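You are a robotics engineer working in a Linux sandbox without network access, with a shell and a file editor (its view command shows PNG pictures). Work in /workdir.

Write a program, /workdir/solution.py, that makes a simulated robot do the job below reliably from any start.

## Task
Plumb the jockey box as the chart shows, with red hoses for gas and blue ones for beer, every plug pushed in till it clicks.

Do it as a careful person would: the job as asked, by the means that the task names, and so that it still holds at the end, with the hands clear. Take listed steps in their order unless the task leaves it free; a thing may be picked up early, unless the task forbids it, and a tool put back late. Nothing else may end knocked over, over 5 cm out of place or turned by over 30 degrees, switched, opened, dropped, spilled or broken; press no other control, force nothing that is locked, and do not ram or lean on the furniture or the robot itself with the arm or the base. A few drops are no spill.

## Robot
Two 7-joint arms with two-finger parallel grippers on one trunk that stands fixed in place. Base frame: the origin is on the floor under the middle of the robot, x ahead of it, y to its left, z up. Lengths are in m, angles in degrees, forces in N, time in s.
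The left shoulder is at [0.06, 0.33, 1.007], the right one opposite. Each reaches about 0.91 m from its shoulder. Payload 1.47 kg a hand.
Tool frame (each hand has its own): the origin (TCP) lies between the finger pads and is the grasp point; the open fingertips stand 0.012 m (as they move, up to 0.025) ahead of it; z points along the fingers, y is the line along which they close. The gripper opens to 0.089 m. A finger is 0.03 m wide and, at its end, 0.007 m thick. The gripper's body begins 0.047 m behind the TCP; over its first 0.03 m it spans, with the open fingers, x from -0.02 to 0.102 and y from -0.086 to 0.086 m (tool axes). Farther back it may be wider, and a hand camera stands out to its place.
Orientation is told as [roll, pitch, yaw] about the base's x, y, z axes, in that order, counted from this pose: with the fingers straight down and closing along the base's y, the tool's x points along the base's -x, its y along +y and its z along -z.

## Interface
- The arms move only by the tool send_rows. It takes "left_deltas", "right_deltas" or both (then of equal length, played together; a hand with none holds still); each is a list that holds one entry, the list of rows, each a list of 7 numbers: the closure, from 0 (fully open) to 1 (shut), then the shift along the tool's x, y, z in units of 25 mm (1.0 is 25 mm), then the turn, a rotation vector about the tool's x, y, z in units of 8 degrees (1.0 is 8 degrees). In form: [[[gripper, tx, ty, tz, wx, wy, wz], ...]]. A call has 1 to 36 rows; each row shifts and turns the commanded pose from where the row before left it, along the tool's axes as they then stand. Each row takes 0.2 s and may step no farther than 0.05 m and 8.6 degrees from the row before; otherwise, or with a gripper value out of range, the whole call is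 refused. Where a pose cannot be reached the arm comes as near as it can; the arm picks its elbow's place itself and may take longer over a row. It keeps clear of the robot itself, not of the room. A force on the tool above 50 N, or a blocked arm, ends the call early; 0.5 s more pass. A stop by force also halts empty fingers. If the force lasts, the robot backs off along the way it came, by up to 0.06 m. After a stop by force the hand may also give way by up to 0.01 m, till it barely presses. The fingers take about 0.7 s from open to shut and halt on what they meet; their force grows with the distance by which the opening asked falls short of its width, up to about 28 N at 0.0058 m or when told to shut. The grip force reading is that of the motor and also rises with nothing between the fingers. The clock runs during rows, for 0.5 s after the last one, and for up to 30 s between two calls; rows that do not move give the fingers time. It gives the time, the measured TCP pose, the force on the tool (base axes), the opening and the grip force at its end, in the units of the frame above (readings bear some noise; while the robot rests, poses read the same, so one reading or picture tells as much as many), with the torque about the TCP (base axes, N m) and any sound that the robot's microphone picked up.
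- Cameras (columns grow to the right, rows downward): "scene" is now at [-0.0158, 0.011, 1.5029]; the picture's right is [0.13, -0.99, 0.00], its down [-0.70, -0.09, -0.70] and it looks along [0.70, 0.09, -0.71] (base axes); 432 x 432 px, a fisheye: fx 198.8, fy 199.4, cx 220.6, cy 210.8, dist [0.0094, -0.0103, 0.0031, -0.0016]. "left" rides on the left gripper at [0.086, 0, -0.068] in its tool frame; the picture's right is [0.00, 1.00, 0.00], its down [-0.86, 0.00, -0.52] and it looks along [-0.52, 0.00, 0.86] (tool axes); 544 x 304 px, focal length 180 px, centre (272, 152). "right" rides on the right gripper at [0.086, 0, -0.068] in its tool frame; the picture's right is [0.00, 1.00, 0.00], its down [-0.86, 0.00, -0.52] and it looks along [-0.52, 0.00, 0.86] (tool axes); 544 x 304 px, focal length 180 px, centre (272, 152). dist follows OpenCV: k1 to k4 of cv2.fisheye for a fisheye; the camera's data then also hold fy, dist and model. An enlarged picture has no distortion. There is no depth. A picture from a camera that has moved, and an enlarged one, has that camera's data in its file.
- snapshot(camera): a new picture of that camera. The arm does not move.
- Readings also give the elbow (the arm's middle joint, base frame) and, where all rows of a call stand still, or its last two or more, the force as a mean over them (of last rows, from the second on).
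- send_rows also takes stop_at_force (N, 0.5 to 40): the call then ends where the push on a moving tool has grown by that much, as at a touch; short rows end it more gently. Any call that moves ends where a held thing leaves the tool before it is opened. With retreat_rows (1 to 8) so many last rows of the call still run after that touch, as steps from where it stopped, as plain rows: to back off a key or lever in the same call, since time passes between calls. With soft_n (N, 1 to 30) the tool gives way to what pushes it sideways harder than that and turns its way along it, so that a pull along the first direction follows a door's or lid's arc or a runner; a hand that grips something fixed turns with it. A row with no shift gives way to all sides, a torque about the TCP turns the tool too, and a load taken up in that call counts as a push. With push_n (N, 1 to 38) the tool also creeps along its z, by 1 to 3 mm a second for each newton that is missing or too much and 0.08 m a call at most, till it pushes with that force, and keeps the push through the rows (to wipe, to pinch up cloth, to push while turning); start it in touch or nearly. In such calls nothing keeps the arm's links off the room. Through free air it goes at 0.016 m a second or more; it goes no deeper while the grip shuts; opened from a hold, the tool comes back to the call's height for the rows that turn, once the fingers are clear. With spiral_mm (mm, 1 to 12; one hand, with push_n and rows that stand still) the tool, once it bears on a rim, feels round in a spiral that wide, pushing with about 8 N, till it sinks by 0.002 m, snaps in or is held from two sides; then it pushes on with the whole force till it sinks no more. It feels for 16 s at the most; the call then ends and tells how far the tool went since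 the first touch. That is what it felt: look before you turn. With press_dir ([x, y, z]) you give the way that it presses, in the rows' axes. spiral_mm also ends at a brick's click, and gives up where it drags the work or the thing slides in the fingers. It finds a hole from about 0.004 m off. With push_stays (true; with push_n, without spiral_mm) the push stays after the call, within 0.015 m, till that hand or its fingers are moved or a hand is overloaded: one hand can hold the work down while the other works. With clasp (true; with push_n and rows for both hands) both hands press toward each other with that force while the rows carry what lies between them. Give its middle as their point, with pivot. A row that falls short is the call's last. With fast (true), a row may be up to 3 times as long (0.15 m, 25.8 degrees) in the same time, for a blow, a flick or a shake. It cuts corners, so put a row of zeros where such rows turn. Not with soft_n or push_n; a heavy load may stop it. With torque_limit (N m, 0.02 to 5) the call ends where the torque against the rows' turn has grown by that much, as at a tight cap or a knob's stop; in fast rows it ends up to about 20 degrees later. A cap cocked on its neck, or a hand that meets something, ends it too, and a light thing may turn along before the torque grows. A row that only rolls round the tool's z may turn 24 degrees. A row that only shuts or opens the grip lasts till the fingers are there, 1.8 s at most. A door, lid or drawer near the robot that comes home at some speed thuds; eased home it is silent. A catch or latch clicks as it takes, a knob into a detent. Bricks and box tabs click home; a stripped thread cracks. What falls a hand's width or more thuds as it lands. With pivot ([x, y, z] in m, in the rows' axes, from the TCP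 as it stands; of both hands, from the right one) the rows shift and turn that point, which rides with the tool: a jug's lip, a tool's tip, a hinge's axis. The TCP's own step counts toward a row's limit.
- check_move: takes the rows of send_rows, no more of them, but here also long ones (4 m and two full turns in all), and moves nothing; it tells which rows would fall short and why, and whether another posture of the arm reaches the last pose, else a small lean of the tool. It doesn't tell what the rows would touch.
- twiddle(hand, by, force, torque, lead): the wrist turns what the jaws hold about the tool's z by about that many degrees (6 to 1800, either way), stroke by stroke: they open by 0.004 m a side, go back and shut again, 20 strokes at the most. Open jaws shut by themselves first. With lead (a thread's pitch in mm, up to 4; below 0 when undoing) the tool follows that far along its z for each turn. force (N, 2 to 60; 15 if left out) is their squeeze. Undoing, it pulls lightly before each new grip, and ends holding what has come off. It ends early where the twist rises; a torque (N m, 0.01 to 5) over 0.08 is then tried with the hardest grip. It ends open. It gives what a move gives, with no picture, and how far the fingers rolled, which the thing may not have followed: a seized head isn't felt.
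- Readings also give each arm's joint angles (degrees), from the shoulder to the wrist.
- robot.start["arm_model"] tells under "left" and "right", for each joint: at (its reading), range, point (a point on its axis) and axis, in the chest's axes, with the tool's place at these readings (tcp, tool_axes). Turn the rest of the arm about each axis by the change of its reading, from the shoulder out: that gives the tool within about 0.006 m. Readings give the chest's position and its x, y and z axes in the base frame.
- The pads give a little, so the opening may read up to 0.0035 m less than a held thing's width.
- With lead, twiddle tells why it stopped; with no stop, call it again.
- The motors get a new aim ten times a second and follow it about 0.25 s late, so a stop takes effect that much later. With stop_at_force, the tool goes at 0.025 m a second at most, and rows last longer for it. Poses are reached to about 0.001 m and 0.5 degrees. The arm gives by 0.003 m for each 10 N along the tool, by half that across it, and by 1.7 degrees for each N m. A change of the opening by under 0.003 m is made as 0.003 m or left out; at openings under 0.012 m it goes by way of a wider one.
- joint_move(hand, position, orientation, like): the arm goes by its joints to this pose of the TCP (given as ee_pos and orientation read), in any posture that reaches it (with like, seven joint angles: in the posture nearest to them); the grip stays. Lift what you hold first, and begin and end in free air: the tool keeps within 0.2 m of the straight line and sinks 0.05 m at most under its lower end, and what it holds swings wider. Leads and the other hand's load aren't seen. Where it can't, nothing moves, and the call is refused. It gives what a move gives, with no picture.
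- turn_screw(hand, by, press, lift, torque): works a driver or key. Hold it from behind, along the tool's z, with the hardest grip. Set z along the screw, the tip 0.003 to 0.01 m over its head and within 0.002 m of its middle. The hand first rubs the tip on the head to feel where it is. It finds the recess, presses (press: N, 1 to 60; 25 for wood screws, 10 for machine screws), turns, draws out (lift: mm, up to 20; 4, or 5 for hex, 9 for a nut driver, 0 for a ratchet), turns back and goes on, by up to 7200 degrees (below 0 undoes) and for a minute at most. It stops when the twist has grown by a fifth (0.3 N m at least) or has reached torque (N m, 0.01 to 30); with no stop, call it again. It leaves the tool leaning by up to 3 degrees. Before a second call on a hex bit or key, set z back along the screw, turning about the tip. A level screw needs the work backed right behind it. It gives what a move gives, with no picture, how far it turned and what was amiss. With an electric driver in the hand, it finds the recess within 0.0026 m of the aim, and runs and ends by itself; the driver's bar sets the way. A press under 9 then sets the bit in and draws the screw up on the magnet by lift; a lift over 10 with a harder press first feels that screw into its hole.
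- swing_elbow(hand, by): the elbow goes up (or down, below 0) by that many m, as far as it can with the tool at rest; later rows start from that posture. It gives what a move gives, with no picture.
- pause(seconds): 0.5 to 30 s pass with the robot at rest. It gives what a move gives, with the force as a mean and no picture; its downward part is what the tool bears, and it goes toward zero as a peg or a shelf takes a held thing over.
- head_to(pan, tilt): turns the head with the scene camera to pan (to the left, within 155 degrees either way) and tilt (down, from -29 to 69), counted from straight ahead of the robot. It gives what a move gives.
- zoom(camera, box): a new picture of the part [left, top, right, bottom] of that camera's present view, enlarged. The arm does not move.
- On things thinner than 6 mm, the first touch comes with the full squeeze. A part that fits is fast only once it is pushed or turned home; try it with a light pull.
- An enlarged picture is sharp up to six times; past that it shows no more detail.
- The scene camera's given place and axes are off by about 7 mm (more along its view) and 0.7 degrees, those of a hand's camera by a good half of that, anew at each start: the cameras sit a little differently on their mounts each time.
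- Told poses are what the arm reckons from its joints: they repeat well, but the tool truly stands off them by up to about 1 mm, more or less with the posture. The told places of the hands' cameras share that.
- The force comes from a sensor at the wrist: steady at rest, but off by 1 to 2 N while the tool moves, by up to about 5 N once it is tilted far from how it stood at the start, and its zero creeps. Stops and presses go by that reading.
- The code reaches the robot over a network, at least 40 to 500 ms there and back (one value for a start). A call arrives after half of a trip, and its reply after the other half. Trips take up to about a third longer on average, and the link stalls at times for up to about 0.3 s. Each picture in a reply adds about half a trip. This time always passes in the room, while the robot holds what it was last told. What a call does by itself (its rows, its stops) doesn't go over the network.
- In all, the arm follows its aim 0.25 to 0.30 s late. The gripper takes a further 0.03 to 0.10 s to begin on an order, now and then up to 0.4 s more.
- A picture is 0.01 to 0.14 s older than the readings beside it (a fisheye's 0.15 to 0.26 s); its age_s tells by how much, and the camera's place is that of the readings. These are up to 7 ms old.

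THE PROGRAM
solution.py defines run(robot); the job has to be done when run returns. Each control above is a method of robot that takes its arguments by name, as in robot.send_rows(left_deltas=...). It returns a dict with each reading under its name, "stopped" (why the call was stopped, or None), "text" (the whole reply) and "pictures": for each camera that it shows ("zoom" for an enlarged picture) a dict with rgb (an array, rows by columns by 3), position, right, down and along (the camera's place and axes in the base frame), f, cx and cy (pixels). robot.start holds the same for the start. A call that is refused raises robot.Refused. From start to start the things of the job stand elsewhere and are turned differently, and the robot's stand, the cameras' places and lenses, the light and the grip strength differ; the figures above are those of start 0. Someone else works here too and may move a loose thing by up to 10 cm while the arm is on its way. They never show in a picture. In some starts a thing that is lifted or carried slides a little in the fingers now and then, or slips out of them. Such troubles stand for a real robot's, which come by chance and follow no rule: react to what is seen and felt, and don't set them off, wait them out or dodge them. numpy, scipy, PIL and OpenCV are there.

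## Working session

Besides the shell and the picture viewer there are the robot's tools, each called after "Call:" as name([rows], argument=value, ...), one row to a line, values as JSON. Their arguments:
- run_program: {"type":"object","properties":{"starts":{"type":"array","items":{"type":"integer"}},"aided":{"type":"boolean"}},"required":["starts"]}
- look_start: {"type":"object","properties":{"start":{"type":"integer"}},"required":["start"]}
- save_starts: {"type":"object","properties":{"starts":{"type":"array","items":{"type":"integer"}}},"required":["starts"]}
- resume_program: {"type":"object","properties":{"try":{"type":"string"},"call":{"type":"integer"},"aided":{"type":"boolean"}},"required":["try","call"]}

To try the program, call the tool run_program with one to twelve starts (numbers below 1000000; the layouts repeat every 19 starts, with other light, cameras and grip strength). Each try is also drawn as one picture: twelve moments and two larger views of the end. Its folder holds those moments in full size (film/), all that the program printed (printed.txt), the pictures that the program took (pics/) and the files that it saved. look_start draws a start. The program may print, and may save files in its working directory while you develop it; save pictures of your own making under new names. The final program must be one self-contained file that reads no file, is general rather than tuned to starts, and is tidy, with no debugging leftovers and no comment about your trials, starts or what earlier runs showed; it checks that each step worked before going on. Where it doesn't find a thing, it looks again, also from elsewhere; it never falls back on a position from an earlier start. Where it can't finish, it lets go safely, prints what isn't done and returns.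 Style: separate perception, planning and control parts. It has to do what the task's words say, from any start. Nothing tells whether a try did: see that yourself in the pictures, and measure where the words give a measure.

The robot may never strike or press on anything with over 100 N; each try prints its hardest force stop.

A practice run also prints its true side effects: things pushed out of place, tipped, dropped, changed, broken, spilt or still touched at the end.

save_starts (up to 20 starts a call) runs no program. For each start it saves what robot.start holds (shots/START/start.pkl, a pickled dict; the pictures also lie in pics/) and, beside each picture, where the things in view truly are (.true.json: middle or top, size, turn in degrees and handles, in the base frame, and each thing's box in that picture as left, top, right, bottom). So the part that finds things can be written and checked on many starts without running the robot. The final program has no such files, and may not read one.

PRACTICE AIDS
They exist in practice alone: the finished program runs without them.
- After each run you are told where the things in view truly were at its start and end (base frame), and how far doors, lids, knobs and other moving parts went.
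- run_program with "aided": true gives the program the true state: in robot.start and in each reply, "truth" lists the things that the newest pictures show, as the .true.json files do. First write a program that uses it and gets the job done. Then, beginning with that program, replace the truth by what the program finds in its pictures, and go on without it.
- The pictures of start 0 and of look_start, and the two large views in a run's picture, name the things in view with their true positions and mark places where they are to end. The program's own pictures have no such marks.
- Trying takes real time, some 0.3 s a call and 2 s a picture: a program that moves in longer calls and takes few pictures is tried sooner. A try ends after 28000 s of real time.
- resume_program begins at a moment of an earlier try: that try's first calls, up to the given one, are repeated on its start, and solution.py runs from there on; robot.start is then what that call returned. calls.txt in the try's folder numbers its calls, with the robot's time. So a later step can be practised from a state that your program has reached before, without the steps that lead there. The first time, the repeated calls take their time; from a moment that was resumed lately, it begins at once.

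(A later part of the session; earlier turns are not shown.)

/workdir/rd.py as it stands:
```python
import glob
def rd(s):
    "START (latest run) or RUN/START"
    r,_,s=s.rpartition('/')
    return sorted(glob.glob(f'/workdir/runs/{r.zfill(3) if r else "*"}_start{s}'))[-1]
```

Call:
run_program(starts=[265,266,267,268,269,270,271,272,274,276,277,278])

```text
start 265: the program ran to its end; ended at 1154 s after 485 calls; force stops 0; side effects: none; picture: runs/041_start265/film.png
truly, at the start (base frame, m): blue hose middle [0.297, 0.017, 0.744]; blue hose plug middle [0.288, 0.363, 0.748], turned 180.0 degrees; blue hose plug middle [0.304, -0.328, 0.748], turned 177.0 degrees; red hose middle [0.361, 0.264, 0.746]; red hose plug middle [0.388, 0.609, 0.748], turned 148.0 degrees; red hose plug middle [0.355, -0.082, 0.748], turned -151.0 degrees; blue hose middle [0.349, 0.061, 0.744]; blue hose plug middle [0.345, 0.407, 0.748], turned 170.0 degrees; blue hose plug middle [0.351, -0.284, 0.748], turned -173.0 degrees; red hose middle [0.403, 0.089, 0.744]; red hose plug middle [0.391, 0.433, 0.748], turned 119.0 degrees; red hose plug middle [0.408, -0.255, 0.748], turned 174.0 degrees; twin gas regulator middle [0.575, 0.25, 0.873], turned -85.0 degrees; small stout keg middle [0.515, 0.422, 0.823], turned -91.0 degrees; small cider keg middle [0.52, -0.234, 0.823], turned -95.0 degrees; jockey box middle [0.708, 0.009, 0.874], turned -91.0 degrees
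truly, at the end (base frame, m): blue hose middle [0.401, -0.138, 0.862]; blue hose plug middle [0.524, -0.023, 0.8], turned -25.0 degrees; blue hose plug middle [0.517, -0.26, 0.917], turned -121.0 degrees; red hose middle [0.468, -0.003, 0.837]; red hose plug middle [0.484, 0.214, 0.792], turned -69.0 degrees; red hose plug middle [0.522, -0.208, 0.917], turned -120.0 degrees; blue hose middle [0.436, 0.237, 0.838]; blue hose plug middle [0.515, 0.396, 0.917], turned -60.0 degrees; blue hose plug middle [0.526, 0.047, 0.8], turned -158.0 degrees; red hose middle [0.371, 0.393, 0.853]; red hose plug middle [0.516, 0.448, 0.917], turned -60.0 degrees; red hose plug middle [0.48, 0.278, 0.792], turned 180.0 degrees
All four hoses are plugged in, each plug with a click.

start 266: the program ran to its end; ended at 1946 s after 703 calls; force stops 0; side effects: none; picture: runs/041_start266/film.png
truly, at the start (base frame, m): blue hose middle [0.47, 0.097, 0.744]; blue hose plug middle [0.468, 0.443, 0.748], turned 178.0 degrees; blue hose plug middle [0.469, -0.248, 0.748], turned 176.0 degrees; red hose middle [0.511, 0.102, 0.744]; red hose plug middle [0.518, 0.448, 0.748], turned 176.0 degrees; red hose plug middle [0.505, -0.243, 0.748], turned 177.0 degrees; blue hose middle [0.579, 0.021, 0.744]; blue hose plug middle [0.562, 0.366, 0.748], turned 176.0 degrees; blue hose plug middle [0.595, -0.324, 0.748], turned 127.0 degrees; red hose middle [0.6, 0.141, 0.744]; red hose plug middle [0.581, 0.486, 0.748], turned 166.0 degrees; red hose plug middle [0.617, -0.204, 0.748], turned 129.0 degrees
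truly, at the end (base frame, m): blue hose middle [0.586, -0.151, 0.862]; blue hose plug middle [0.679, -0.02, 0.8], turned -6.0 degrees; blue hose plug middle [0.722, -0.26, 0.917], turned -121.0 degrees; red hose middle [0.631, 0.008, 0.856]; red hose plug middle [0.691, 0.213, 0.792], turned -4.0 degrees; red hose plug middle [0.72, -0.208, 0.917], turned -120.0 degrees; blue hose middle [0.589, 0.243, 0.838]; blue hose plug middle [0.714, 0.391, 0.917], turned -61.0 degrees; blue hose plug middle [0.679, 0.05, 0.8], turned -124.0 degrees; red hose middle [0.566, 0.365, 0.888]; red hose plug middle [0.696, 0.277, 0.792], turned 23.0 degrees; red hose plug middle [0.719, 0.443, 0.917], turned 120.0 degrees
All four hoses are plugged in, each plug with a click.

start 267: the program ran to its end; ended at 1592 s after 580 calls; force stops 0; side effects: none; picture: runs/041_start267/film.png
truly, at the start (base frame, m): blue hose middle [0.447, -0.043, 0.744]; blue hose plug middle [0.499, 0.298, 0.748], turned -174.0 degrees; blue hose plug middle [0.393, -0.384, 0.748], turned -172.0 degrees; red hose middle [0.457, 0.243, 0.744]; red hose plug middle [0.532, 0.582, 0.748], turned 152.0 degrees; red hose plug middle [0.392, -0.098, 0.748], turned 167.0 degrees; blue hose middle [0.365, 0.047, 0.744]; blue hose plug middle [0.419, 0.388, 0.748], turned 169.0 degrees; blue hose plug middle [0.308, -0.294, 0.748], turned 167.0 degrees; red hose middle [0.473, 0.157, 0.746]; red hose plug middle [0.447, 0.497, 0.748], turned -35.0 degrees; red hose plug middle [0.471, -0.182, 0.748], turned 174.0 degrees; twin gas regulator middle [0.63, 0.25, 0.873], turned -94.0 degrees
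truly, at the end (base frame, m): blue hose middle [0.445, -0.151, 0.863]; blue hose plug middle [0.55, -0.028, 0.8], turned -77.0 degrees; blue hose plug middle [0.577, -0.255, 0.917], turned -121.0 degrees; red hose middle [0.511, 0.006, 0.832]; red hose plug middle [0.538, 0.224, 0.792], turned -17.0 degrees; red hose plug middle [0.575, -0.203, 0.917], turned -121.0 degrees; blue hose middle [0.491, 0.236, 0.833]; blue hose plug middle [0.554, 0.401, 0.917], turned -59.0 degrees; blue hose plug middle [0.547, 0.042, 0.8], turned -149.0 degrees; red hose middle [0.414, 0.404, 0.857]; red hose plug middle [0.549, 0.453, 0.917], turned -59.0 degrees; red hose plug middle [0.542, 0.288, 0.792], turned -94.0 degrees
All four hoses are plugged in, each plug with a click.

start 268: the program ran to its end; ended at 1198 s after 484 calls; force stops 0; side effects: none; picture: runs/041_start268/film.png
truly, at the start (base frame, m): blue hose middle [0.357, -0.087, 0.744]; blue hose plug middle [0.347, 0.259, 0.748], turned 180.0 degrees; blue hose plug middle [0.365, -0.432, 0.748], turned 177.0 degrees; red hose middle [0.396, 0.034, 0.744]; red hose plug middle [0.369, 0.379, 0.748], turned -178.0 degrees; red hose plug middle [0.424, -0.31, 0.748], turned -178.0 degrees; blue hose middle [0.496, -0.144, 0.746]; blue hose plug middle [0.518, 0.194, 0.748], turned -91.0 degrees; blue hose plug middle [0.497, -0.482, 0.748], turned -155.0 degrees; red hose middle [0.478, 0.038, 0.746]; red hose plug middle [0.475, 0.383, 0.748], turned -166.0 degrees; red hose plug middle [0.491, -0.307, 0.748], turned -154.0 degrees
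truly, at the end (base frame, m): blue hose middle [0.478, -0.291, 0.863]; blue hose plug middle [0.556, -0.162, 0.8], turned 127.0 degrees; blue hose plug middle [0.628, -0.389, 0.917], turned -119.0 degrees; red hose middle [0.464, 0.229, 0.868]; red hose plug middle [0.615, 0.305, 0.917], turned -60.0 degrees; red hose plug middle [0.582, 0.121, 0.792], turned -131.0 degrees; blue hose middle [0.492, 0.104, 0.837]; blue hose plug middle [0.615, 0.254, 0.917], turned -60.0 degrees; blue hose plug middle [0.559, -0.093, 0.8], turned -173.0 degrees; red hose middle [0.539, -0.151, 0.85]; red hose plug middle [0.591, 0.058, 0.792], turned -80.0 degrees; red hose plug middle [0.623, -0.337, 0.917], turned -119.0 degrees
All four hoses are plugged in, each plug with a click.

start 269: the program ran to its end; ended at 1508 s after 593 calls; force stops 0; side effects: none; picture: runs/041_start269/film.png
truly, at the start (base frame, m): blue hose middle [0.45, -0.151, 0.746]; blue hose plug middle [0.383, 0.187, 0.748], turned -166.0 degrees; blue hose plug middle [0.518, -0.488, 0.748], turned 10.0 degrees; red hose middle [0.48, -0.036, 0.749]; red hose plug middle [0.523, 0.29, 0.749], turned -113.0 degrees; red hose plug middle [0.54, -0.37, 0.748], turned -149.0 degrees; blue hose middle [0.466, 0.008, 0.744]; blue hose plug middle [0.463, 0.354, 0.748], turned -173.0 degrees; blue hose plug middle [0.467, -0.337, 0.748], turned -172.0 degrees; red hose middle [0.505, 0.041, 0.744]; red hose plug middle [0.508, 0.381, 0.748], turned 167.0 degrees; red hose plug middle [0.516, -0.301, 0.749], turned 6.0 degrees; twin gas regulator middle [0.682, 0.149, 0.873], turned -90.0 degrees
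truly, at the end (base frame, m): blue hose middle [0.489, -0.23, 0.862]; blue hose plug middle [0.596, -0.111, 0.8], turned -45.0 degrees; blue hose plug middle [0.615, -0.351, 0.917], turned -120.0 degrees; red hose middle [0.507, 0.307, 0.853]; red hose plug middle [0.664, 0.349, 0.917], turned -60.0 degrees; red hose plug middle [0.592, 0.181, 0.792], turned -129.0 degrees; blue hose middle [0.543, 0.152, 0.838]; blue hose plug middle [0.656, 0.297, 0.917], turned -60.0 degrees; blue hose plug middle [0.602, -0.041, 0.8], turned -139.0 degrees; red hose middle [0.555, -0.094, 0.84]; red hose plug middle [0.592, 0.117, 0.792], turned -67.0 degrees; red hose plug middle [0.615, -0.299, 0.917], turned -120.0 degrees
All four hoses are plugged in, each plug with a click.

start 270: the program ran to its end; ended at 1875 s after 694 calls; force stops 0; side effects: none; picture: runs/041_start270/film.png
truly, at the start (base frame, m): blue hose middle [0.253, -0.181, 0.744]; blue hose plug middle [0.276, 0.153, 0.748], turned 142.0 degrees; blue hose plug middle [0.275, -0.52, 0.748], turned -3.0 degrees; red hose middle [0.327, -0.075, 0.746]; red hose plug middle [0.309, 0.261, 0.748], turned 169.0 degrees; red hose plug middle [0.208, -0.376, 0.749], turned -132.0 degrees; blue hose middle [0.439, -0.229, 0.747]; blue hose plug middle [0.442, 0.11, 0.748], turned 180.0 degrees; blue hose plug middle [0.424, -0.565, 0.748], turned -17.0 degrees; red hose middle [0.405, -0.064, 0.744]; red hose plug middle [0.399, 0.281, 0.748], turned -175.0 degrees; red hose plug middle [0.415, -0.409, 0.748], turned -165.0 degrees; twin gas regulator middle [0.566, 0.055, 0.873], turned -81.0 degrees; small cider keg middle [0.56, -0.426, 0.823], turned -95.0 degrees;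 jockey box middle [0.664, -0.197, 0.874], turned -91.0 degrees; small stout keg middle [0.515, 0.23, 0.823], turned -90.0 degrees
truly, at the end (base frame, m): blue hose middle [0.415, 0.04, 0.839]; blue hose plug middle [0.515, 0.204, 0.917], turned -60.0 degrees; blue hose plug middle [0.483, -0.158, 0.8], turned -157.0 degrees; red hose middle [0.366, 0.184, 0.855]; red hose plug middle [0.515, 0.256, 0.917], turned -59.0 degrees; blue hose middle [0.406, -0.358, 0.861]; blue hose plug middle [0.48, -0.228, 0.8], turned -71.0 degrees; blue hose plug middle [0.558, -0.451, 0.917], turned -120.0 degrees; red hose middle [0.448, -0.204, 0.856]; red hose plug middle [0.481, 0.009, 0.792], turned -6.0 degrees; red hose plug middle [0.562, -0.4, 0.917], turned -120.0 degrees
All four hoses are plugged in, each plug with a click.

start 271: the program ran to its end; ended at 1752 s after 653 calls; force stops 0; side effects: none; picture: runs/041_start271/film.png
truly, at the start (base frame, m): blue hose middle [0.424, -0.164, 0.744]; blue hose plug middle [0.359, 0.172, 0.748], turned -158.0 degrees; blue hose plug middle [0.492, -0.5, 0.748], turned -162.0 degrees; red hose middle [0.441, 0.119, 0.747]; red hose plug middle [0.496, 0.457, 0.748], turned 166.0 degrees; red hose plug middle [0.353, -0.204, 0.749], turned -124.0 degrees; blue hose middle [0.504, -0.123, 0.744]; blue hose plug middle [0.459, 0.216, 0.748], turned 132.0 degrees; blue hose plug middle [0.579, -0.459, 0.748], turned 25.0 degrees; red hose middle [0.45, -0.032, 0.748]; red hose plug middle [0.483, 0.291, 0.748], turned -180.0 degrees; red hose plug middle [0.259, -0.249, 0.707], turned -140.0 degrees
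truly, at the end (base frame, m): blue hose middle [0.499, -0.253, 0.86]; blue hose plug middle [0.561, -0.116, 0.8], turned -47.0 degrees; blue hose plug middle [0.655, -0.344, 0.917], turned -121.0 degrees; red hose middle [0.464, 0.294, 0.861]; red hose plug middle [0.605, 0.366, 0.917], turned -60.0 degrees; red hose plug middle [0.593, 0.188, 0.792], turned -149.0 degrees; blue hose middle [0.508, 0.15, 0.835]; blue hose plug middle [0.606, 0.314, 0.917], turned -60.0 degrees; blue hose plug middle [0.559, -0.046, 0.8], turned 176.0 degrees; red hose middle [0.543, -0.086, 0.862]; red hose plug middle [0.597, 0.124, 0.792], turned -31.0 degrees; red hose plug middle [0.648, -0.292, 0.917], turned -120.0 degrees
All four hoses are plugged in, each plug with a click.

start 272: the program ran to its end; ended at 2013 s after 679 calls; force stops 0; side effects: none; picture: runs/041_start272/film.png
truly, at the start (base frame, m): blue hose middle [0.57, -0.147, 0.744]; blue hose plug middle [0.561, 0.199, 0.748], turned -171.0 degrees; blue hose plug middle [0.582, -0.493, 0.748], turned 8.0 degrees; red hose middle [0.434, 0.03, 0.744]; red hose plug middle [0.397, 0.373, 0.748], turned 166.0 degrees; red hose plug middle [0.449, -0.313, 0.748], turned 137.0 degrees; blue hose middle [0.488, -0.118, 0.746]; blue hose plug middle [0.509, 0.227, 0.749], turned -95.0 degrees; blue hose plug middle [0.468, -0.463, 0.748], turned 44.0 degrees; red hose middle [0.517, 0.05, 0.744]; red hose plug middle [0.47, 0.392, 0.748], turned -160.0 degrees; red hose plug middle [0.562, -0.293, 0.748], turned -164.0 degrees
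truly, at the end (base frame, m): blue hose middle [0.558, 0.147, 0.837]; blue hose plug middle [0.66, 0.302, 0.917], turned -60.0 degrees; blue hose plug middle [0.614, -0.058, 0.8], turned -120.0 degrees; red hose middle [0.505, 0.312, 0.851]; red hose plug middle [0.661, 0.354, 0.917], turned -60.0 degrees; red hose plug middle [0.591, 0.188, 0.792], turned -137.0 degrees; blue hose middle [0.524, -0.252, 0.862]; blue hose plug middle [0.615, -0.128, 0.8], turned 92.0 degrees; blue hose plug middle [0.665, -0.35, 0.917], turned -120.0 degrees; red hose middle [0.572, -0.096, 0.834]; red hose plug middle [0.593, 0.124, 0.792], turned -35.0 degrees; red hose plug middle [0.665, -0.298, 0.917], turned -121.0 degrees
the hose could not be lifted; trying again
All four hoses are plugged in, each plug with a click.

start 274: the program ran to its end; ended at 1552 s after 645 calls; force stops 0; side effects: none; picture: runs/041_start274/film.png
truly, at the start (base frame, m): blue hose middle [0.269, -0.063, 0.744]; blue hose plug middle [0.249, 0.283, 0.748], turned -179.0 degrees; blue hose plug middle [0.287, -0.407, 0.748], turned 179.0 degrees; red hose middle [0.343, 0.139, 0.748]; red hose plug middle [0.355, 0.476, 0.748], turned 167.0 degrees; red hose plug middle [0.363, -0.201, 0.749], turned -92.0 degrees; blue hose middle [0.367, -0.083, 0.744]; blue hose plug middle [0.372, 0.261, 0.748], turned -178.0 degrees; blue hose plug middle [0.359, -0.426, 0.748], turned -159.0 degrees; red hose middle [0.395, -0.01, 0.744]; red hose plug middle [0.39, 0.335, 0.748], turned 178.0 degrees; red hose plug middle [0.399, -0.356, 0.748], turned 179.0 degrees; twin gas regulator middle [0.551, 0.149, 0.873], turned -90.0 degrees
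truly, at the end (base frame, m): blue hose middle [0.401, -0.236, 0.862]; blue hose plug middle [0.504, -0.115, 0.8], turned -28.0 degrees; blue hose plug middle [0.534, -0.343, 0.917], turned -120.0 degrees; red hose middle [0.363, 0.308, 0.853]; red hose plug middle [0.514, 0.362, 0.917], turned -60.0 degrees; red hose plug middle [0.46, 0.181, 0.792], turned -163.0 degrees; blue hose middle [0.427, 0.15, 0.836]; blue hose plug middle [0.529, 0.313, 0.917], turned -60.0 degrees; blue hose plug middle [0.505, -0.045, 0.8], turned -148.0 degrees; red hose middle [0.461, -0.095, 0.839]; red hose plug middle [0.46, 0.117, 0.792], turned -7.0 degrees; red hose plug middle [0.536, -0.291, 0.917], turned -120.0 degrees
the hose could not be lifted; trying again
All four hoses are plugged in, each plug with a click.

start 276: the program ran to its end; ended at 1289 s after 547 calls; force stops 0; side effects: none; picture: runs/041_start276/film.png
truly, at the start (base frame, m): blue hose middle [0.28, -0.073, 0.744]; blue hose plug middle [0.272, 0.273, 0.748], turned 173.0 degrees; blue hose plug middle [0.286, -0.418, 0.748], turned 150.0 degrees; red hose middle [0.359, 0.052, 0.744]; red hose plug middle [0.388, 0.396, 0.748], turned 159.0 degrees; red hose plug middle [0.321, -0.291, 0.748], turned 60.0 degrees; blue hose middle [0.36, -0.239, 0.748]; blue hose plug middle [0.397, 0.071, 0.749], turned -120.0 degrees; blue hose plug middle [0.402, -0.566, 0.748], turned -14.0 degrees; red hose middle [0.399, 0.004, 0.748]; red hose plug middle [0.437, 0.345, 0.748], turned 159.0 degrees; red hose plug middle [0.301, -0.322, 0.75], turned -106.0 degrees; twin gas regulator middle [0.578, 0.046, 0.873], turned -93.0 degrees; small stout keg middle [0.512,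 0.222, 0.823], turned -92.0 degrees; jockey box middle [0.669, -0.201, 0.874], turned -92.0 degrees
truly, at the end (base frame, m): blue hose middle [0.376, -0.347, 0.863]; blue hose plug middle [0.485, -0.23, 0.8], turned -75.0 degrees; blue hose plug middle [0.507, -0.452, 0.917], turned -120.0 degrees; red hose middle [0.441, -0.194, 0.833]; red hose plug middle [0.486, 0.018, 0.792], turned -48.0 degrees; red hose plug middle [0.507, -0.4, 0.917], turned -120.0 degrees; blue hose middle [0.437, 0.044, 0.841]; blue hose plug middle [0.511, 0.196, 0.917], turned -60.0 degrees; blue hose plug middle [0.487, -0.16, 0.8], turned 154.0 degrees; red hose middle [0.372, 0.199, 0.855]; red hose plug middle [0.513, 0.248, 0.917], turned -60.0 degrees; red hose plug middle [0.489, 0.082, 0.792], turned 174.0 degrees
All four hoses are plugged in, each plug with a click.

start 277: the program ran to its end; ended at 1494 s after 629 calls; force stops 0; side effects: none; picture: runs/041_start277/film.png
truly, at the start (base frame, m): blue hose middle [0.295, -0.036, 0.744]; blue hose plug middle [0.287, 0.31, 0.748], turned 165.0 degrees; blue hose plug middle [0.309, -0.382, 0.748], turned 154.0 degrees; red hose middle [0.353, 0.048, 0.746]; red hose plug middle [0.339, 0.385, 0.748], turned 160.0 degrees; red hose plug middle [0.317, -0.282, 0.748], turned 48.0 degrees; blue hose middle [0.333, -0.136, 0.748]; blue hose plug middle [0.358, 0.198, 0.748], turned 145.0 degrees; blue hose plug middle [0.353, -0.475, 0.748], turned 2.0 degrees; red hose middle [0.404, 0.047, 0.744]; red hose plug middle [0.419, 0.392, 0.748], turned 175.0 degrees; red hose plug middle [0.389, -0.299, 0.748], turned 173.0 degrees; twin gas regulator middle [0.578, 0.152, 0.873],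 turned -90.0 degrees; small cider keg middle [0.53, -0.325, 0.823], turned -83.0 degrees; small stout keg middle [0.534, 0.341, 0.823], turned -74.0 degrees; jockey box middle [0.673, -0.087, 0.874], turned -94.0 degrees
truly, at the end (base frame, m): blue hose middle [0.396, -0.237, 0.862]; blue hose plug middle [0.489, -0.11, 0.8], turned -80.0 degrees; blue hose plug middle [0.533, -0.35, 0.917], turned -120.0 degrees; red hose middle [0.382, 0.309, 0.853]; red hose plug middle [0.527, 0.366, 0.917], turned -59.0 degrees; red hose plug middle [0.488, 0.184, 0.792], turned -99.0 degrees; blue hose middle [0.438, 0.161, 0.841]; blue hose plug middle [0.541, 0.316, 0.917], turned -60.0 degrees; blue hose plug middle [0.493, -0.04, 0.8], turned -162.0 degrees; red hose middle [0.453, -0.094, 0.841]; red hose plug middle [0.488, 0.12, 0.792], turned 30.0 degrees; red hose plug middle [0.527, -0.299, 0.917], turned -120.0 degrees
All four hoses are plugged in, each plug with a click.

start 278: the program ran to its end; ended at 5150 s after 2782 calls; force stops 0; side effects: none; picture: runs/041_start278/film.png
truly, at the start (base frame, m): blue hose middle [0.417, 0.048, 0.746]; blue hose plug middle [0.437, 0.394, 0.748], turned -124.0 degrees; blue hose plug middle [0.392, -0.298, 0.748], turned -172.0 degrees; red hose middle [0.423, 0.016, 0.744]; red hose plug middle [0.38, 0.357, 0.748], turned -163.0 degrees; red hose plug middle [0.464, -0.325, 0.748], turned -167.0 degrees; blue hose middle [0.502, 0.105, 0.744]; blue hose plug middle [0.503, 0.451, 0.748], turned 178.0 degrees; blue hose plug middle [0.5, -0.24, 0.748], turned 175.0 degrees; red hose middle [0.617, 0.197, 0.744]; red hose plug middle [0.658, 0.534, 0.748], turned 93.0 degrees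; red hose plug middle [0.589, -0.144, 0.748], turned 173.0 degrees
truly, at the end (base frame, m): blue hose middle [0.601, -0.091, 0.92]; blue hose plug middle [0.65, -0.069, 0.8], turned -90.0 degrees; blue hose plug middle [0.659, -0.301, 0.917], turned -30.0 degrees; red hose middle [0.565, -0.032, 0.852]; red hose plug middle [0.634, 0.168, 0.792], turned -55.0 degrees; red hose plug middle [0.662, -0.249, 0.917], turned -122.0 degrees; blue hose middle [0.496, 0.187, 0.82]; blue hose plug middle [0.579, 0.363, 0.917], turned -76.0 degrees; blue hose plug middle [0.652, 0.001, 0.8], turned -105.0 degrees; red hose middle [0.56, 0.197, 0.877]; red hose plug middle [0.589, 0.413, 0.917], turned -61.0 degrees; red hose plug middle [0.636, 0.231, 0.792], turned -92.0 degrees
the right hand was stopped on its way; trying again
the right hand was stopped on its way; trying again
the right hand was stopped on its way; trying again
the right hand was stopped on its way; trying again
the right hand was stopped on its way; trying again
the hose could not be lifted; trying again
the left hand was stopped on its way; trying again
the fingers did not close on the keg's top; trying again
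the left hand was stopped on its way; trying again
the left hand was stopped on its way; trying again
the left hand was stopped on its way; trying again
the left hand was stopped on its way; trying again
the left hand was stopped on its way; trying again
the left hand was stopped on its way; trying again
the left hand was stopped on its way; trying again
the left hand was stopped on its way; trying again
the left hand was stopped on its way; trying again
the fingers did not close on the keg's top; trying again
the fingers did not close on the keg's top; trying again
the fingers did not close on the keg's top; trying again
the hose could not be lifted; trying again
the hose could not be lifted; trying again
the right hand was stopped on its way; trying again
the right hand was stopped on its way; trying again
All four hoses are plugged in, each plug with a click.
```

```bash
cd /workdir && python sm.py 278 | cut -c1-230; grep -c . fuzz.txt; grep -A12 EXC fuzz.txt | head -60
```

```text
== 041_start278
 S1@67 R r(.59,-.14,-97,r17 TIP HI) o27>(.48,-.53,-100) !right hand was stopped on its way! s03
 S2@121 NONExxxxxxxxxxxxxxxxxxxx L b(.50,.44,91)>(.48,.28,90) & R b(.50,-.23,-91)>(.48,-.40,-90)
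 S3@218 NONExxxxxxxxxxxxxxxxxxxx L b(.43,.38,96)>(.44,.45,88)
 S4@291 NONExxxxxxxxxxxxxxxxxxxx R b(.47,-.40,-90)>box-stout & L b(.47,.27,94)>keg-stout@120 P5+ m-0.5 m-0.4 m-4.3 m-4.9 m-3.7 m-1.1 P10+
 S5@431 NONExxxxxxxxxxxxxxxxxxxx R r(.46,-.32,-83)>(.44,-.39,-87)
 S6@505 NONExxxxxxxxxxxxxxxxxxxx L b(.44,.44,89)>(.42,.34,96) & R b(.39,-.23,-91)>(.49,-.34,-84)
 S7@600 NONExxxxxxxxxxxxxxxxxxxx L r(.38,.28,100)>reg-cider & R r(.44,-.39,-88)>keg-cider@-120 P5+ P6+
 S8@715 NONExxxxxxxxxxxxxxxxxxxx L b(.42,.33,100)>(.42,.22,90) & R b(.48,-.34,-85)>(.42,-.46,-90)
 S9@810 NONExxxxxxxxxxxxxxxxxxxx R b(.41,-.46,-90 HI)>(.41,-.53,-90)
 S10@883 NONExxxxxxxxxxxxxxxxxxxx L b(.42,.15,93)>box-cider & R b(.41,-.53,-91)>keg-cider@-120 P5+ P6+
 S11@998 NONExxxxxxxxxxxxxxxxxxxx R r(.52,-.25,-277,r-9 flip) o27>(.40,-.53,-284) !right hand was stopped on its way! s29
 S12@1075 NONExxxxxxxxxxxxxxxxxxxx R r hose.06(.53,-.19,-99) o26>(.43,-.47,-103) !right hand was stopped on its way! s31 !HOOKED [ 3.2 -0.5 -4.1]! s32 !HOOKED [ 2.7 -1.1 -4.2]! s33 !HOOKED [ 2.7 -0.4 -3.9]! s34 !HOOKED [ 1.4 -0.4 
 S13@1165 !NOPLAN!
 S14@1177 NONExxxxxxxxxxxxxxxxxxxx R r hose.06(.54,-.19,-102) o26>(.43,-.47,-102) !right hand was stopped on its way! s37
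 S15@1252 !NOPLAN!
 S16@1264 NONExxxxxxxxxxxxxxxxxxxx R r hose.06(.54,-.20,-104) o26>(.43,-.47,-102) !right hand was stopped on its way! s39 !HOOKED [ 2.  -0.6 -3.7]! s40 !HOOKED [ 1.8 -1.1 -4.4]! s41 !HOOKED [ 1.4 -0.7 -4.6]! s42 !HOOKED [ 0.8 -0.6
 S17@1357 NONExxxxxxxxxxxxxxxxxxxx L b hose.34(.35,-.22,231) o26>(.53,-.01,91)
 S18@1430 NONExxxxxxxxxxxxxxxxxxxxxxxxxxxxxxxxxxxxxxxx R r(.53,-.26,-107,r9) o27>(.41,-.23,-114)
 S19@1543 NONExxxxxxxxxxxxxxxxxxxxxxxxxxxxxxxxxxxxxxxx L r hose.31(.57,.11,87) o26>(.54,.12,94) !hose could not be lifted! s49
 S20@1656 NONE R r(.40,-.24,-123 TIP)>(.42,-.43,-105) !left hand was stopped on its way! s51
 S21@1698 NONE R r(.40,-.23,-302 flip TIP)>(.39,-.43,-287) !fingers did not close on keg's top! s53
 S22@1743 NONExxxxxxxxxxxxxxxxxxxxxxxxxxxxxxxxxxxxxxxx L r(.40,-.23,253)>(.39,-.33,254) !left hand was stopped on its way! s55
 S23@1859 NONE R r(.40,-.23,-139 TIP)>(.40,-.53,-103) !left hand was stopped on its way! s57
 S24@1901 NONE R r(.40,-.23,-140,r-17 TIP) o27>(.55,-.47,-92) !left hand was stopped on its way! s59
 S25@1948 NONE R r(.40,-.23,-141,r17 TIP) o27>(.55,-.47,-92) !left hand was stopped on its way! s61
 S26@1995 NONE R r(.39,-.23,-142 TIP)>(.55,-.45,-92) !left hand was stopped on its way! s63
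 S27@2037 NONE R r(.39,-.23,-142,r-17 TIP) o27>(.55,-.45,-91) !left hand was stopped on its way! s65
 S28@2084 NONE R r(.39,-.23,-143,r17 TIP) o27>(.55,-.45,-91) !left hand was stopped on its way! s67
 S29@2132 NONE R r(.38,-.23,-142 TIP)>(.50,-.45,-95) !left hand was stopped on its way! s69
 S30@2175 NONE R r(.38,-.23,-142,r-17 TIP) o27>(.50,-.45,-95) !left hand was stopped on its way! s71
 S31@2222 NONE R r(.38,-.23,-319 flip TIP)>(.42,-.45,-282) !fingers did not close on keg's top! s73
 S32@2269 NONE R r(.38,-.23,-314 flip TIP)>(.39,-.47,-282) !fingers did not close on keg's top! s75
 S33@2315 NONE R r(.38,-.22,-311,r-17 flip TIP) o27>(.39,-.47,-282) !fingers did not close on keg's top! s77
 S34@2366 NONE R r(.38,-.22,-132 TIP)>(.44,-.49,-96) !HOOKED [11.1 -1.2 -0.9]! s80
 S35@2416 NONE R r(.44,-.48,-96)>reg-stout@17 & L r(.51,.18,90)>keg-stout@120 !hose could not be lifted! s82
 S36@2468 NONE R r(.44,-.48,-90)>reg-stout@17 & L r(.50,.18,89)>keg-stout@120 !hose could not be lifted! s83 !HOOKED [ 0.  -2.1 -2. ]! s84
 S37@2524 NONE L r hose.08(.38,.13,85,r-11) o18>(.42,.37,89)
 S38@2557 NONE R r(.38,-.22,-97)>reg-stout@17 & L r(.41,.44,101)>keg-stout@120 P8+ P5+
 S39@2634 NONE R b hose.13(.35,.26,-165,r-11) o18>(.49,-.32,-108) !right hand was stopped on its way! s91
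 S40@2670 NONE R b hose.21(.36,.26,-177) o26>(.51,-.26,-101) !right hand was stopped on its way! s93
 S41@2705 NONE R b hose.24(.35,.23,-193,r-11) o18>(.57,-.17,-95)
 S42@2739 R b(.37,-.21,-183)>keg-cider@-120 P6+
 S43@2783
1137
```

View /workdir/runs/041_start278/film.png

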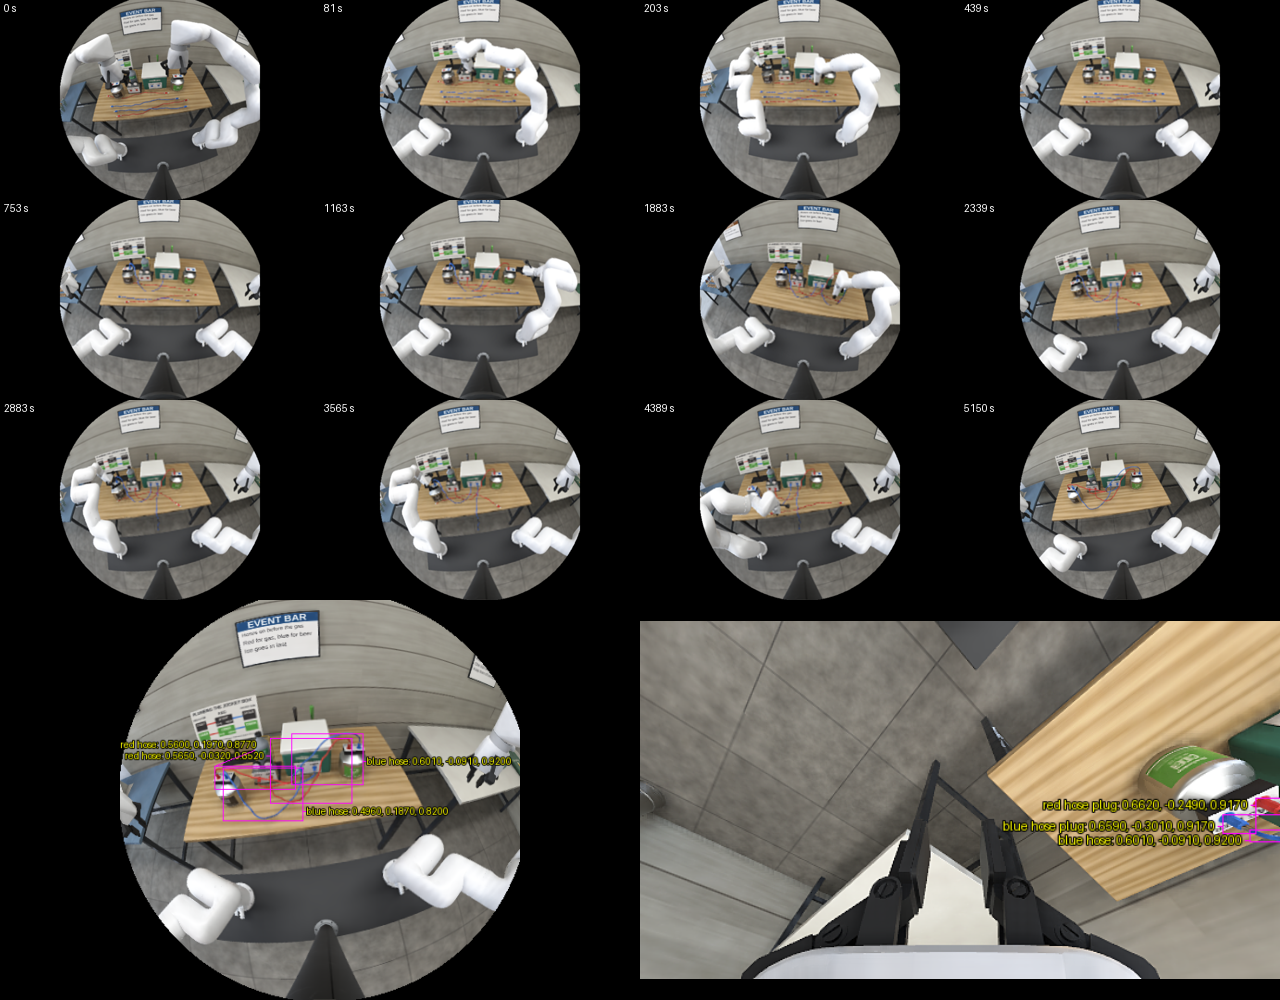

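```bash
cd /workdir && awk '/^SURVEY 1 /,/^SURVEY 3 /' runs/041_start278/log.txt | cut -c1-260 | grep -v "   check" | head -70; awk '/^SURVEY 2 /,/^SURVEY 3 /' runs/041_start278/log.txt | grep "   check" | head -3; cat scm.py svm.py
```

```text
SURVEY 1 call 67 {} ['r P(0.46,-0.34,-83,0.99)-P(0.38,0.36,98,0.99) 0.646 u1o0', 'r P(0.59,-0.15,-97,0.99)-P(0.66,0.54,75,0.97) 0.643 u0o0', 'b P(0.39,-0.31,-84,1.00)-P(0.43,0.40,96,1.00) 0.645 u0o1', 'b P(0.50,-0.25,-91,1.00)-P(0.50,0.46,91,0.99) 0.645 u0o0']
   stock 2.06 2.06 0
PLAN R r(0.59,-0.14,-97,r17 TIP HI) o27 -> (0.48,-0.53,-100)
   t123.7 r [0.2001, -0.5498, 1.1304] [-0.1, 0.0, -44.8] F[0.2, 0.0, 0.5] T[0.01, 0.03, -0.01] w0.0267 q[28, -63, -33, 116, -34, 118, -142]  
   t127.8 r [0.5769, -0.1407, 1.0614] [-0.1, -8.7, -96.8] F[-0.2, -0.4, 1.1] T[0.08, -0.03, -0.01] w0.0267 q[34, 21, -14, 72, -3, 93, -62]  
   t139.1 r [0.5725, -0.1328, 0.7978] [17.2, 0.1, -96.9] F[0.2, -0.1, 0.4] T[0.02, 0.04, 0.0] w0.0267 q[38, 19, -15, 125, -10, 22, -50] {'stop_at_force': 8} 
   sight01 [1.1 1.5 0. ] 0.3
   t141.1 r [0.5816, -0.1331, 0.7723] [17.3, 0.1, -96.4] F[-0.1, -0.1, 0.6] T[0.02, 0.02, 0.0] w0.0267 q[36, 24, -14, 124, -9, 18, -51] {'stop_at_force': 8} 
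   t143.2 r [0.5873, -0.1338, 0.7528] [17.3, 0.1, -96.4] F[-0.4, -0.1, 0.3] T[0.0, -0.04, 0.0] w0.0267 q[35, 27, -14, 123, -9, 16, -51] {'stop_at_force': 4} 
   t144.2 r [0.5872, -0.1339, 0.7519] [17.3, 0.1, -96.4] F[-0.1, -0.3, 0.5] T[0.05, 0.0, 0.01] w0.0267 q[35, 27, -14, 123, -9, 16, -51]  
   t145.1 r [0.5881, -0.1338, 0.751] [17.3, 0.1, -96.4] F[-0.1, -0.3, 0.4] T[0.05, 0.0, 0.02] w0.0267 q[35, 28, -13, 122, -9, 16, -51]  
   t145.9 r [0.588, -0.1339, 0.7498] [17.3, 0.1, -96.4] F[0.1, 0.2, 0.5] T[-0.03, 0.03, -0.01] w0.0267 q[35, 28, -13, 122, -9, 16, -51]  
   t146.8 r [0.5881, -0.135, 0.7491] [17.3, 0.1, -96.4] F[-0.2, 0.2, 0.5] T[-0.03, -0.01, -0.01] w0.0267 q[35, 28, -13, 122, -9, 16, -52]  
   t147.7 r [0.5882, -0.134, 0.7484] [17.3, 0.1, -96.4] F[-0.2, -0.2, 1.7] T[-0.03, 0.06, -0.01] w0.0267 q[35, 28, -13, 122, -9, 16, -51]  
   touch -0.6 [0.  0.1]
   t148.6 r [0.5881, -0.134, 0.7484] [17.2, 0.1, -96.4] F[-0.1, 0.0, 1.1] T[-0.01, 0.0, 0.0] w0.0267 q[35, 28, -13, 122, -9, 16, -51]  
   t149.7 r [0.5881, -0.134, 0.7488] [17.3, 0.1, -96.4] F[0.2, -0.2, 0.6] T[0.04, -0.01, 0.01] w0.0197 q[35, 28, -13, 122, -9, 16, -51]  
   t150.6 r [0.5881, -0.1341, 0.7479] [17.3, 0.1, -96.4] F[0.2, -0.2, 0.5] T[0.03, -0.02, 0.0] w0.0197 q[35, 28, -13, 122, -9, 15, -51]  
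   t151.5 r [0.588, -0.134, 0.7475] [17.3, 0.1, -96.4] F[0.0, -0.1, 1.7] T[0.01, 0.03, 0.0] w0.0197 q[35, 28, -13, 122, -9, 15, -51]  
   t152.4 r [0.588, -0.134, 0.7474] [17.3, 0.1, -96.4] F[-0.4, -0.2, 2.6] T[-0.01, 0.0, 0.01] w0.0197 q[35, 28, -13, 122, -9, 15, -51]  
   touch -0.5 [-0.5  0.1]
   t153.3 r [0.588, -0.1339, 0.7474] [17.2, 0.0, -96.4] F[-0.2, -0.2, 2.8] T[-0.01, 0.04, 0.0] w0.0197 q[35, 28, -13, 122, -9, 15, -51]  
   t154.4 r [0.5879, -0.1341, 0.7475] [17.2, 0.0, -96.4] F[0.2, -0.5, 0.7] T[0.04, 0.01, 0.01] w0.0175 q[35, 28, -13, 122, -9, 15, -51]  
   t156.9 r [0.5641, -0.1274, 0.7881] [-0.1, -0.2, -96.4] F[0.2, 0.2, 0.1] T[-0.03, 0.04, -0.02] w0.0175 q[26, 26, -4, 110, 2, 44, -63] {'stop_at_force': 6} 
   scene01 call 89
   t158.3 l [0.1998, 0.5504, 1.1307] [0.1, 0.0, 45.0] F[0.1, -0.1, -0.4] T[0.02, 0.01, 0.0] w0.0799 q[28, -63, -33, 116, -34, 118, -142]  
   t161.6 l [0.6086, 0.3767, 1.0612] [-0.3, -8.4, 94.6] F[0.2, 0.1, 0.0] T[0.01, 0.02, 0.01] w0.0799 q[36, 20, -47, 79, 6, 86, -95]  
   t169.7 l [0.6665, 0.3804, 0.8969] [2.3, 34.3, 95.6] F[0.3, 0.1, -0.1] T[-0.02, 0.03, -0.03] w0.0799 q[3, 41, -32, 76, 52, 88, -122] {'stop_at_force': 8} 
   t171.5 l [0.6688, 0.3805, 0.8981] [2.3, 34.1, 96.0] F[6.5, 0.2, 0.1] T[-0.01, 0.15, 0.07] w0.0581 q[3, 41, -32, 75, 52, 88, -121]  
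   t174.4 l [0.6934, 0.3841, 0.9043] [14.4, 33.2, 102.0] F[-7.0, 0.4, -2.2] T[0.18, -0.23, -0.07] w0.0581 q[-9, 62, -27, 36, 52, 107, -104] {'stop_at_force': 35} 
   scene02 call 95
   t189.2 r [0.5346, -0.1762, 0.9788] [0.0, 0.5, -99.5] F[0.5, 0.4, -0.1] T[-0.08, 0.07, 0.0] w0.0175 q[22, 4, -5, 106, 1, 69, -63] {'stop_at_force': 10} ["stopped in row 11 (right hand): the force on the tool changed by as much as was asked; the commanded pos
   t203.2 r [0.5633, -0.1293, 0.7892] [-0.1, -0.4, -96.7] F[-0.8, -0.1, 0.6] T[-0.02, -0.07, 0.01] w0.0175 q[22, 25, 0, 110, 0, 44, -61] {'stop_at_force': 10} 
   t205.6 l [0.674, 0.377, 0.9075] [5.7, 33.7, 97.8] F[2.8, -1.9, -0.9] T[0.17, 0.2, -0.01] w0.0581 q[1, 44, -30, 69, 50, 92, -116] {'stop_at_force': 10} ["stopped in row 8 (left hand): the force on the tool changed by as much as was asked; the commanded pose 
   t206.7 l [0.6731, 0.379, 0.9071] [5.2, 34.2, 97.5] F[0.2, -0.1, -0.2] T[-0.01, 0.02, -0.02] w0.0797 q[1, 44, -30, 69, 50, 91, -117]  
   t210.6 l [0.6749, 0.4238, 0.9733] [5.2, 34.2, 97.5] F[0.3, 0.1, -0.3] T[-0.04, 0.02, -0.03] w0.0797 q[-9, 47, -28, 51, 50, 104, -112] {'stop_at_force': 8} 
   t233.5 l [0.1996, 0.5492, 1.1319] [0.2, 0.0, 45.1] F[0.3, 0.0, -0.3] T[0.01, 0.04, 0.0] w0.0797 q[26, -62, -33, 116, -33, 118, -143] {'stop_at_force': 8} 
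TROUBLE the right hand was stopped on its way
   scene03 call 104
   t237.0 r [0.5819, -0.1358, 0.7631] [17.3, -0.1, -96.9] F[0.2, -0.2, 0.1] T[-0.01, 0.09, 0.0] w0.0175 q[32, 25, -10, 124, -15, 18, -46] {'stop_at_force': 10} 
   t238.7 r [0.584, -0.1343, 0.7475] [17.3, -0.1, -96.3] F[-0.1, -0.9, 0.5] T[0.06, 0.03, 0.03] w0.0175 q[31, 27, -10, 123, -15, 16, -46] {'stop_at_force': 4} 
   t239.8 r [0.5838, -0.1342, 0.7484] [17.3, -0.1, -96.3] F[1.3, -0.5, 2.1] T[0.04, 0.06, 0.0] w0.0273 q[31, 27, -10, 123, -15, 16, -46]  
   t243.7 r [0.5602, -0.1312, 0.8238] [17.3, -0.1, -96.3] F[0.4, 0.0, -0.2] T[0.0, 0.06, -0.01] w0.0275 q[32, 14, -9, 127, -16, 25, -46] {'stop_at_force': 8} 
   t276.4 r [0.1994, -0.55, 1.1301] [0.4, 0.4, -45.5] F[0.5, -0.1, -0.1] T[0.01, 0.08, -0.01] w0.0275 q[23, -60, -34, 116, -31, 116, -145] {'stop_at_force': 8} ['heard: thud']
   follow keg [[19.2, -13.4], [10.0, -18.1]]
SURVEY 2 call 121 {} ['r P(0.46,-0.34,-83,1.00)-P(0.38,0.36,98,0.99) 0.646 u1o0', 'r P(0.52,-0.28,-95,0.99)-none 0.571 u0o0', 'b P(0.39,-0.31,-84,1.00)-P(0.43,0.40,96,1.00) 0.645 u0o1', 'b P(0.50,-0.25,-91,1.00)-P(0.50,0.46,91,0.98) 0.645 u0o0']
   stock 2.02 2.02 1
PLAN L b(0.50,0.44,91) o32 -> (0.48,0.28,90) & R b(0.50,-0.23,-91) o32 -> (0.48,-0.40,-90)
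   t294.6 l [0.1996, 0.5501, 1.1305] [0.3, 0.0, 45.1] F[-0.1, -0.1, -0.3] T[0.01, -0.02, 0.0] w0.0324 q[27, -62, -33, 116, -34, 118, -142]  
   t297.2 l [0.5002, 0.4383, 1.0612] [-0.2, -8.4, 90.6] F[0.0, 0.1, 0.0] T[0.0, -0.03, 0.01] w0.0324 q[38, -9, -43, 106, -15, 81, -92]  
   t308.4 l [0.4987, 0.4396, 0.7984] [0.1, -9.9, 90.7] F[-0.1, -0.1, -0.2] T[0.02, -0.03, 0.0] w0.0324 q[34, 13, -45, 133, -1, 36, -98] {'stop_at_force': 8} 
   sight02 [1.2 2.5 0. ] -0.7
   t310.6 l [0.5003, 0.4424, 0.7695] [-0.3, -9.4, 90.3] F[-0.2, -0.2, 0.1] T[0.02, -0.04, 0.0] w0.0324 q[30, 18, -41, 134, 4, 31, -102] {'stop_at_force': 8} 
   t312.7 l [0.5005, 0.4413, 0.7491] [0.4, -9.9, 90.1] F[-0.1, -0.2, -0.1] T[0.04, -0.02, 0.0] w0.0324 q[29, 21, -38, 134, 7, 28, -103] {'stop_at_force': 4} 
   t313.6 l [0.5001, 0.4414, 0.7481] [0.4, -9.9, 90.1] F[-0.1, -0.3, -0.1] T[0.04, -0.02, 0.0] w0.0324 q[28, 22, -38, 134, 7, 28, -103]  
   t314.5 l [0.5003, 0.4414, 0.7468] [0.4, -9.9, 90.1] F[0.0, -0.3, 0.0] T[0.04, -0.01, 0.01] w0.0324 q[28, 22, -38, 134, 7, 28, -103]  
   t315.4 l [0.5003, 0.4424, 0.7459] [0.4, -9.9, 90.0] F[0.0, -0.3, -0.1] T[0.05, -0.02, 0.01] w0.0324 q[28, 22, -38, 134, 7, 28, -104]  
   t316.3 l [0.5004, 0.4424, 0.7456] [0.3, -9.9, 90.1] F[-0.4, -0.3, 1.5] T[0.03, -0.04, 0.01] w0.0324 q[28, 22, -38, 134, 7, 28, -104]  
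   touch 0.2 [0.1 0.5]
   t317.2 l [0.5003, 0.4423, 0.7457] [0.3, -9.9, 90.1] F[-0.1, -0.3, 0.4] T[0.05, -0.03, 0.01] w0.0324 q[28, 22, -38, 134, 7, 28, -104]  
   t319.1 l [0.5005, 0.4422, 0.746] [0.3, -9.9, 90.2] F[-0.2, 0.9, 2.5] T[0.07, -0.05, 0.02] w0.0167 q[28, 22, -38, 134, 7, 28, -103]  
   t320.2 r [0.1995, -0.55, 1.13] [0.0, 0.0, -45.0] F[1.0, 0.0, 0.3] T[0.0, 0.14, 0.0] w0.0324 q[27, -62, -33, 116, -34, 118, -142]  
   t323.5 r [0.4987, -0.2312, 1.0604] [-0.2, -8.5, -90.5] F[0.7, -0.9, 0.2] T[0.11, 0.09, 0.0] w0.0324 q[31, -3, -14, 102, -9, 85, -71]  
   t334.7 r [0.4972, -0.2316, 0.7981] [0.1, -9.8, -90.5] F[0.2, 0.1, 0.4] T[0.0, 0.03, -0.01] w0.0324 q[29, 12, -12, 130, -10, 42, -65] {'stop_at_force': 8} 
   sight03 [0.3 0.5 0. ] 0.3
   t336.8 r [0.498, -0.2308, 0.7691] [0.1, -9.8, -90.5] F[0.3, -0.2, 0.7] T[0.04, 0.05, -0.01] w0.0324 q[31, 16, -15, 130, -9, 38, -66] {'stop_at_force': 8} 
   t338.9 r [0.4987, -0.2301, 0.7509] [0.3, -9.8, -90.0] F[-0.2, 0.2, 4.2] T[-0.07, 0.02, -0.02] w0.0324 q[31, 18, -14, 130, -9, 35, -66] {'stop_at_force': 4} 
   t339.9 r [0.4987, -0.2302, 0.7509] [0.4, -9.9, -90.0] F[-0.5, 0.4, 4.3] T[-0.09, -0.03, -0.01] w0.0324 q[31, 18, -14, 130, -9, 35, -66]  
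   t340.8 r [0.4969, -0.231, 0.7474] [0.1, -9.8, -90.0] F[0.8, 0.1, 0.1] T[-0.02, 0.12, -0.02] w0.0324 q[31, 19, -14, 131, -9, 34, -66]  
   t341.7 r [0.4978, -0.2302, 0.7464] [0.2, -9.7, -90.0] F[0.3, 0.2, 0.5] T[0.0, 0.05, -0.01] w0.0324 q[31, 19, -14, 131, -9, 34, -66]  
   check 12 left hand would fall short: row 10, 11 (row 10: the arm is stretched; short by 0.007 m and 2.0 degrees; another posture of the arm reaches the last pose)
   check 12 left hand would fall short: row 10, 11 (row 10: the arm is stretched; short by 0.007 m and 2.0 degrees; another posture of the arm reaches the last pose)
   check 12 left hand would fall short: row 10, 11 (row 10: the arm is stretched; short by 0.007 m and 2.0 degrees; another posture of the arm reaches the last pose)
from rd import rd
import sys,glob,cv2,numpy as np
ims=[]
for a in sys.argv[1:]:
    s,ks=a.split(':'); d=rd(s)
    for k in ks.split(','):
        im=cv2.imread(f'{d}/scene{int(k):02d}.jpg'); im=cv2.resize(im,(560,402),interpolation=cv2.INTER_AREA); cv2.putText(im,f'{s}:{k}',(5,25),0,0.8,(0,255,255),2); ims.append(im)
cols=3 if len(ims)!=4 else 2
while len(ims)%cols: ims.append(ims[0]*0)
cv2.imwrite('/workdir/v/sc.png',np.vstack([np.hstack(ims[i:i+cols]) for i in range(0,len(ims),cols)]))
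from rd import rd
import sys,glob,cv2,numpy as np
d=rd(sys.argv[1])
ks=[int(k) for k in sys.argv[2:]] or range(1,len(glob.glob(d+'/sv*.jpg'))+1)
cols=2 if len(ks)<=4 else 3 if len(ks)<=12 else 4
W=1680//cols; ims=[]
for k in ks:
    a=cv2.imread(f'{d}/sv{k:02d}.jpg')[120:900,150:1550]
    a=cv2.resize(a,(W,int(W*780/1400)),interpolation=cv2.INTER_AREA); cv2.putText(a,str(k),(5,25),0,0.8,(0,255,255),2); ims.append(a)
while len(ims)%cols: ims.append(ims[0]*0)
cv2.imwrite('/workdir/v/sv.png',np.vstack([np.hstack(ims[i:i+cols]) for i in range(0,len(ims),cols)]))
```

```bash
cd /workdir && python scm.py 278:1,2,3 259:1,2,3 && python svm.py 278 1 2 3 4
```

```text
(no output)
```

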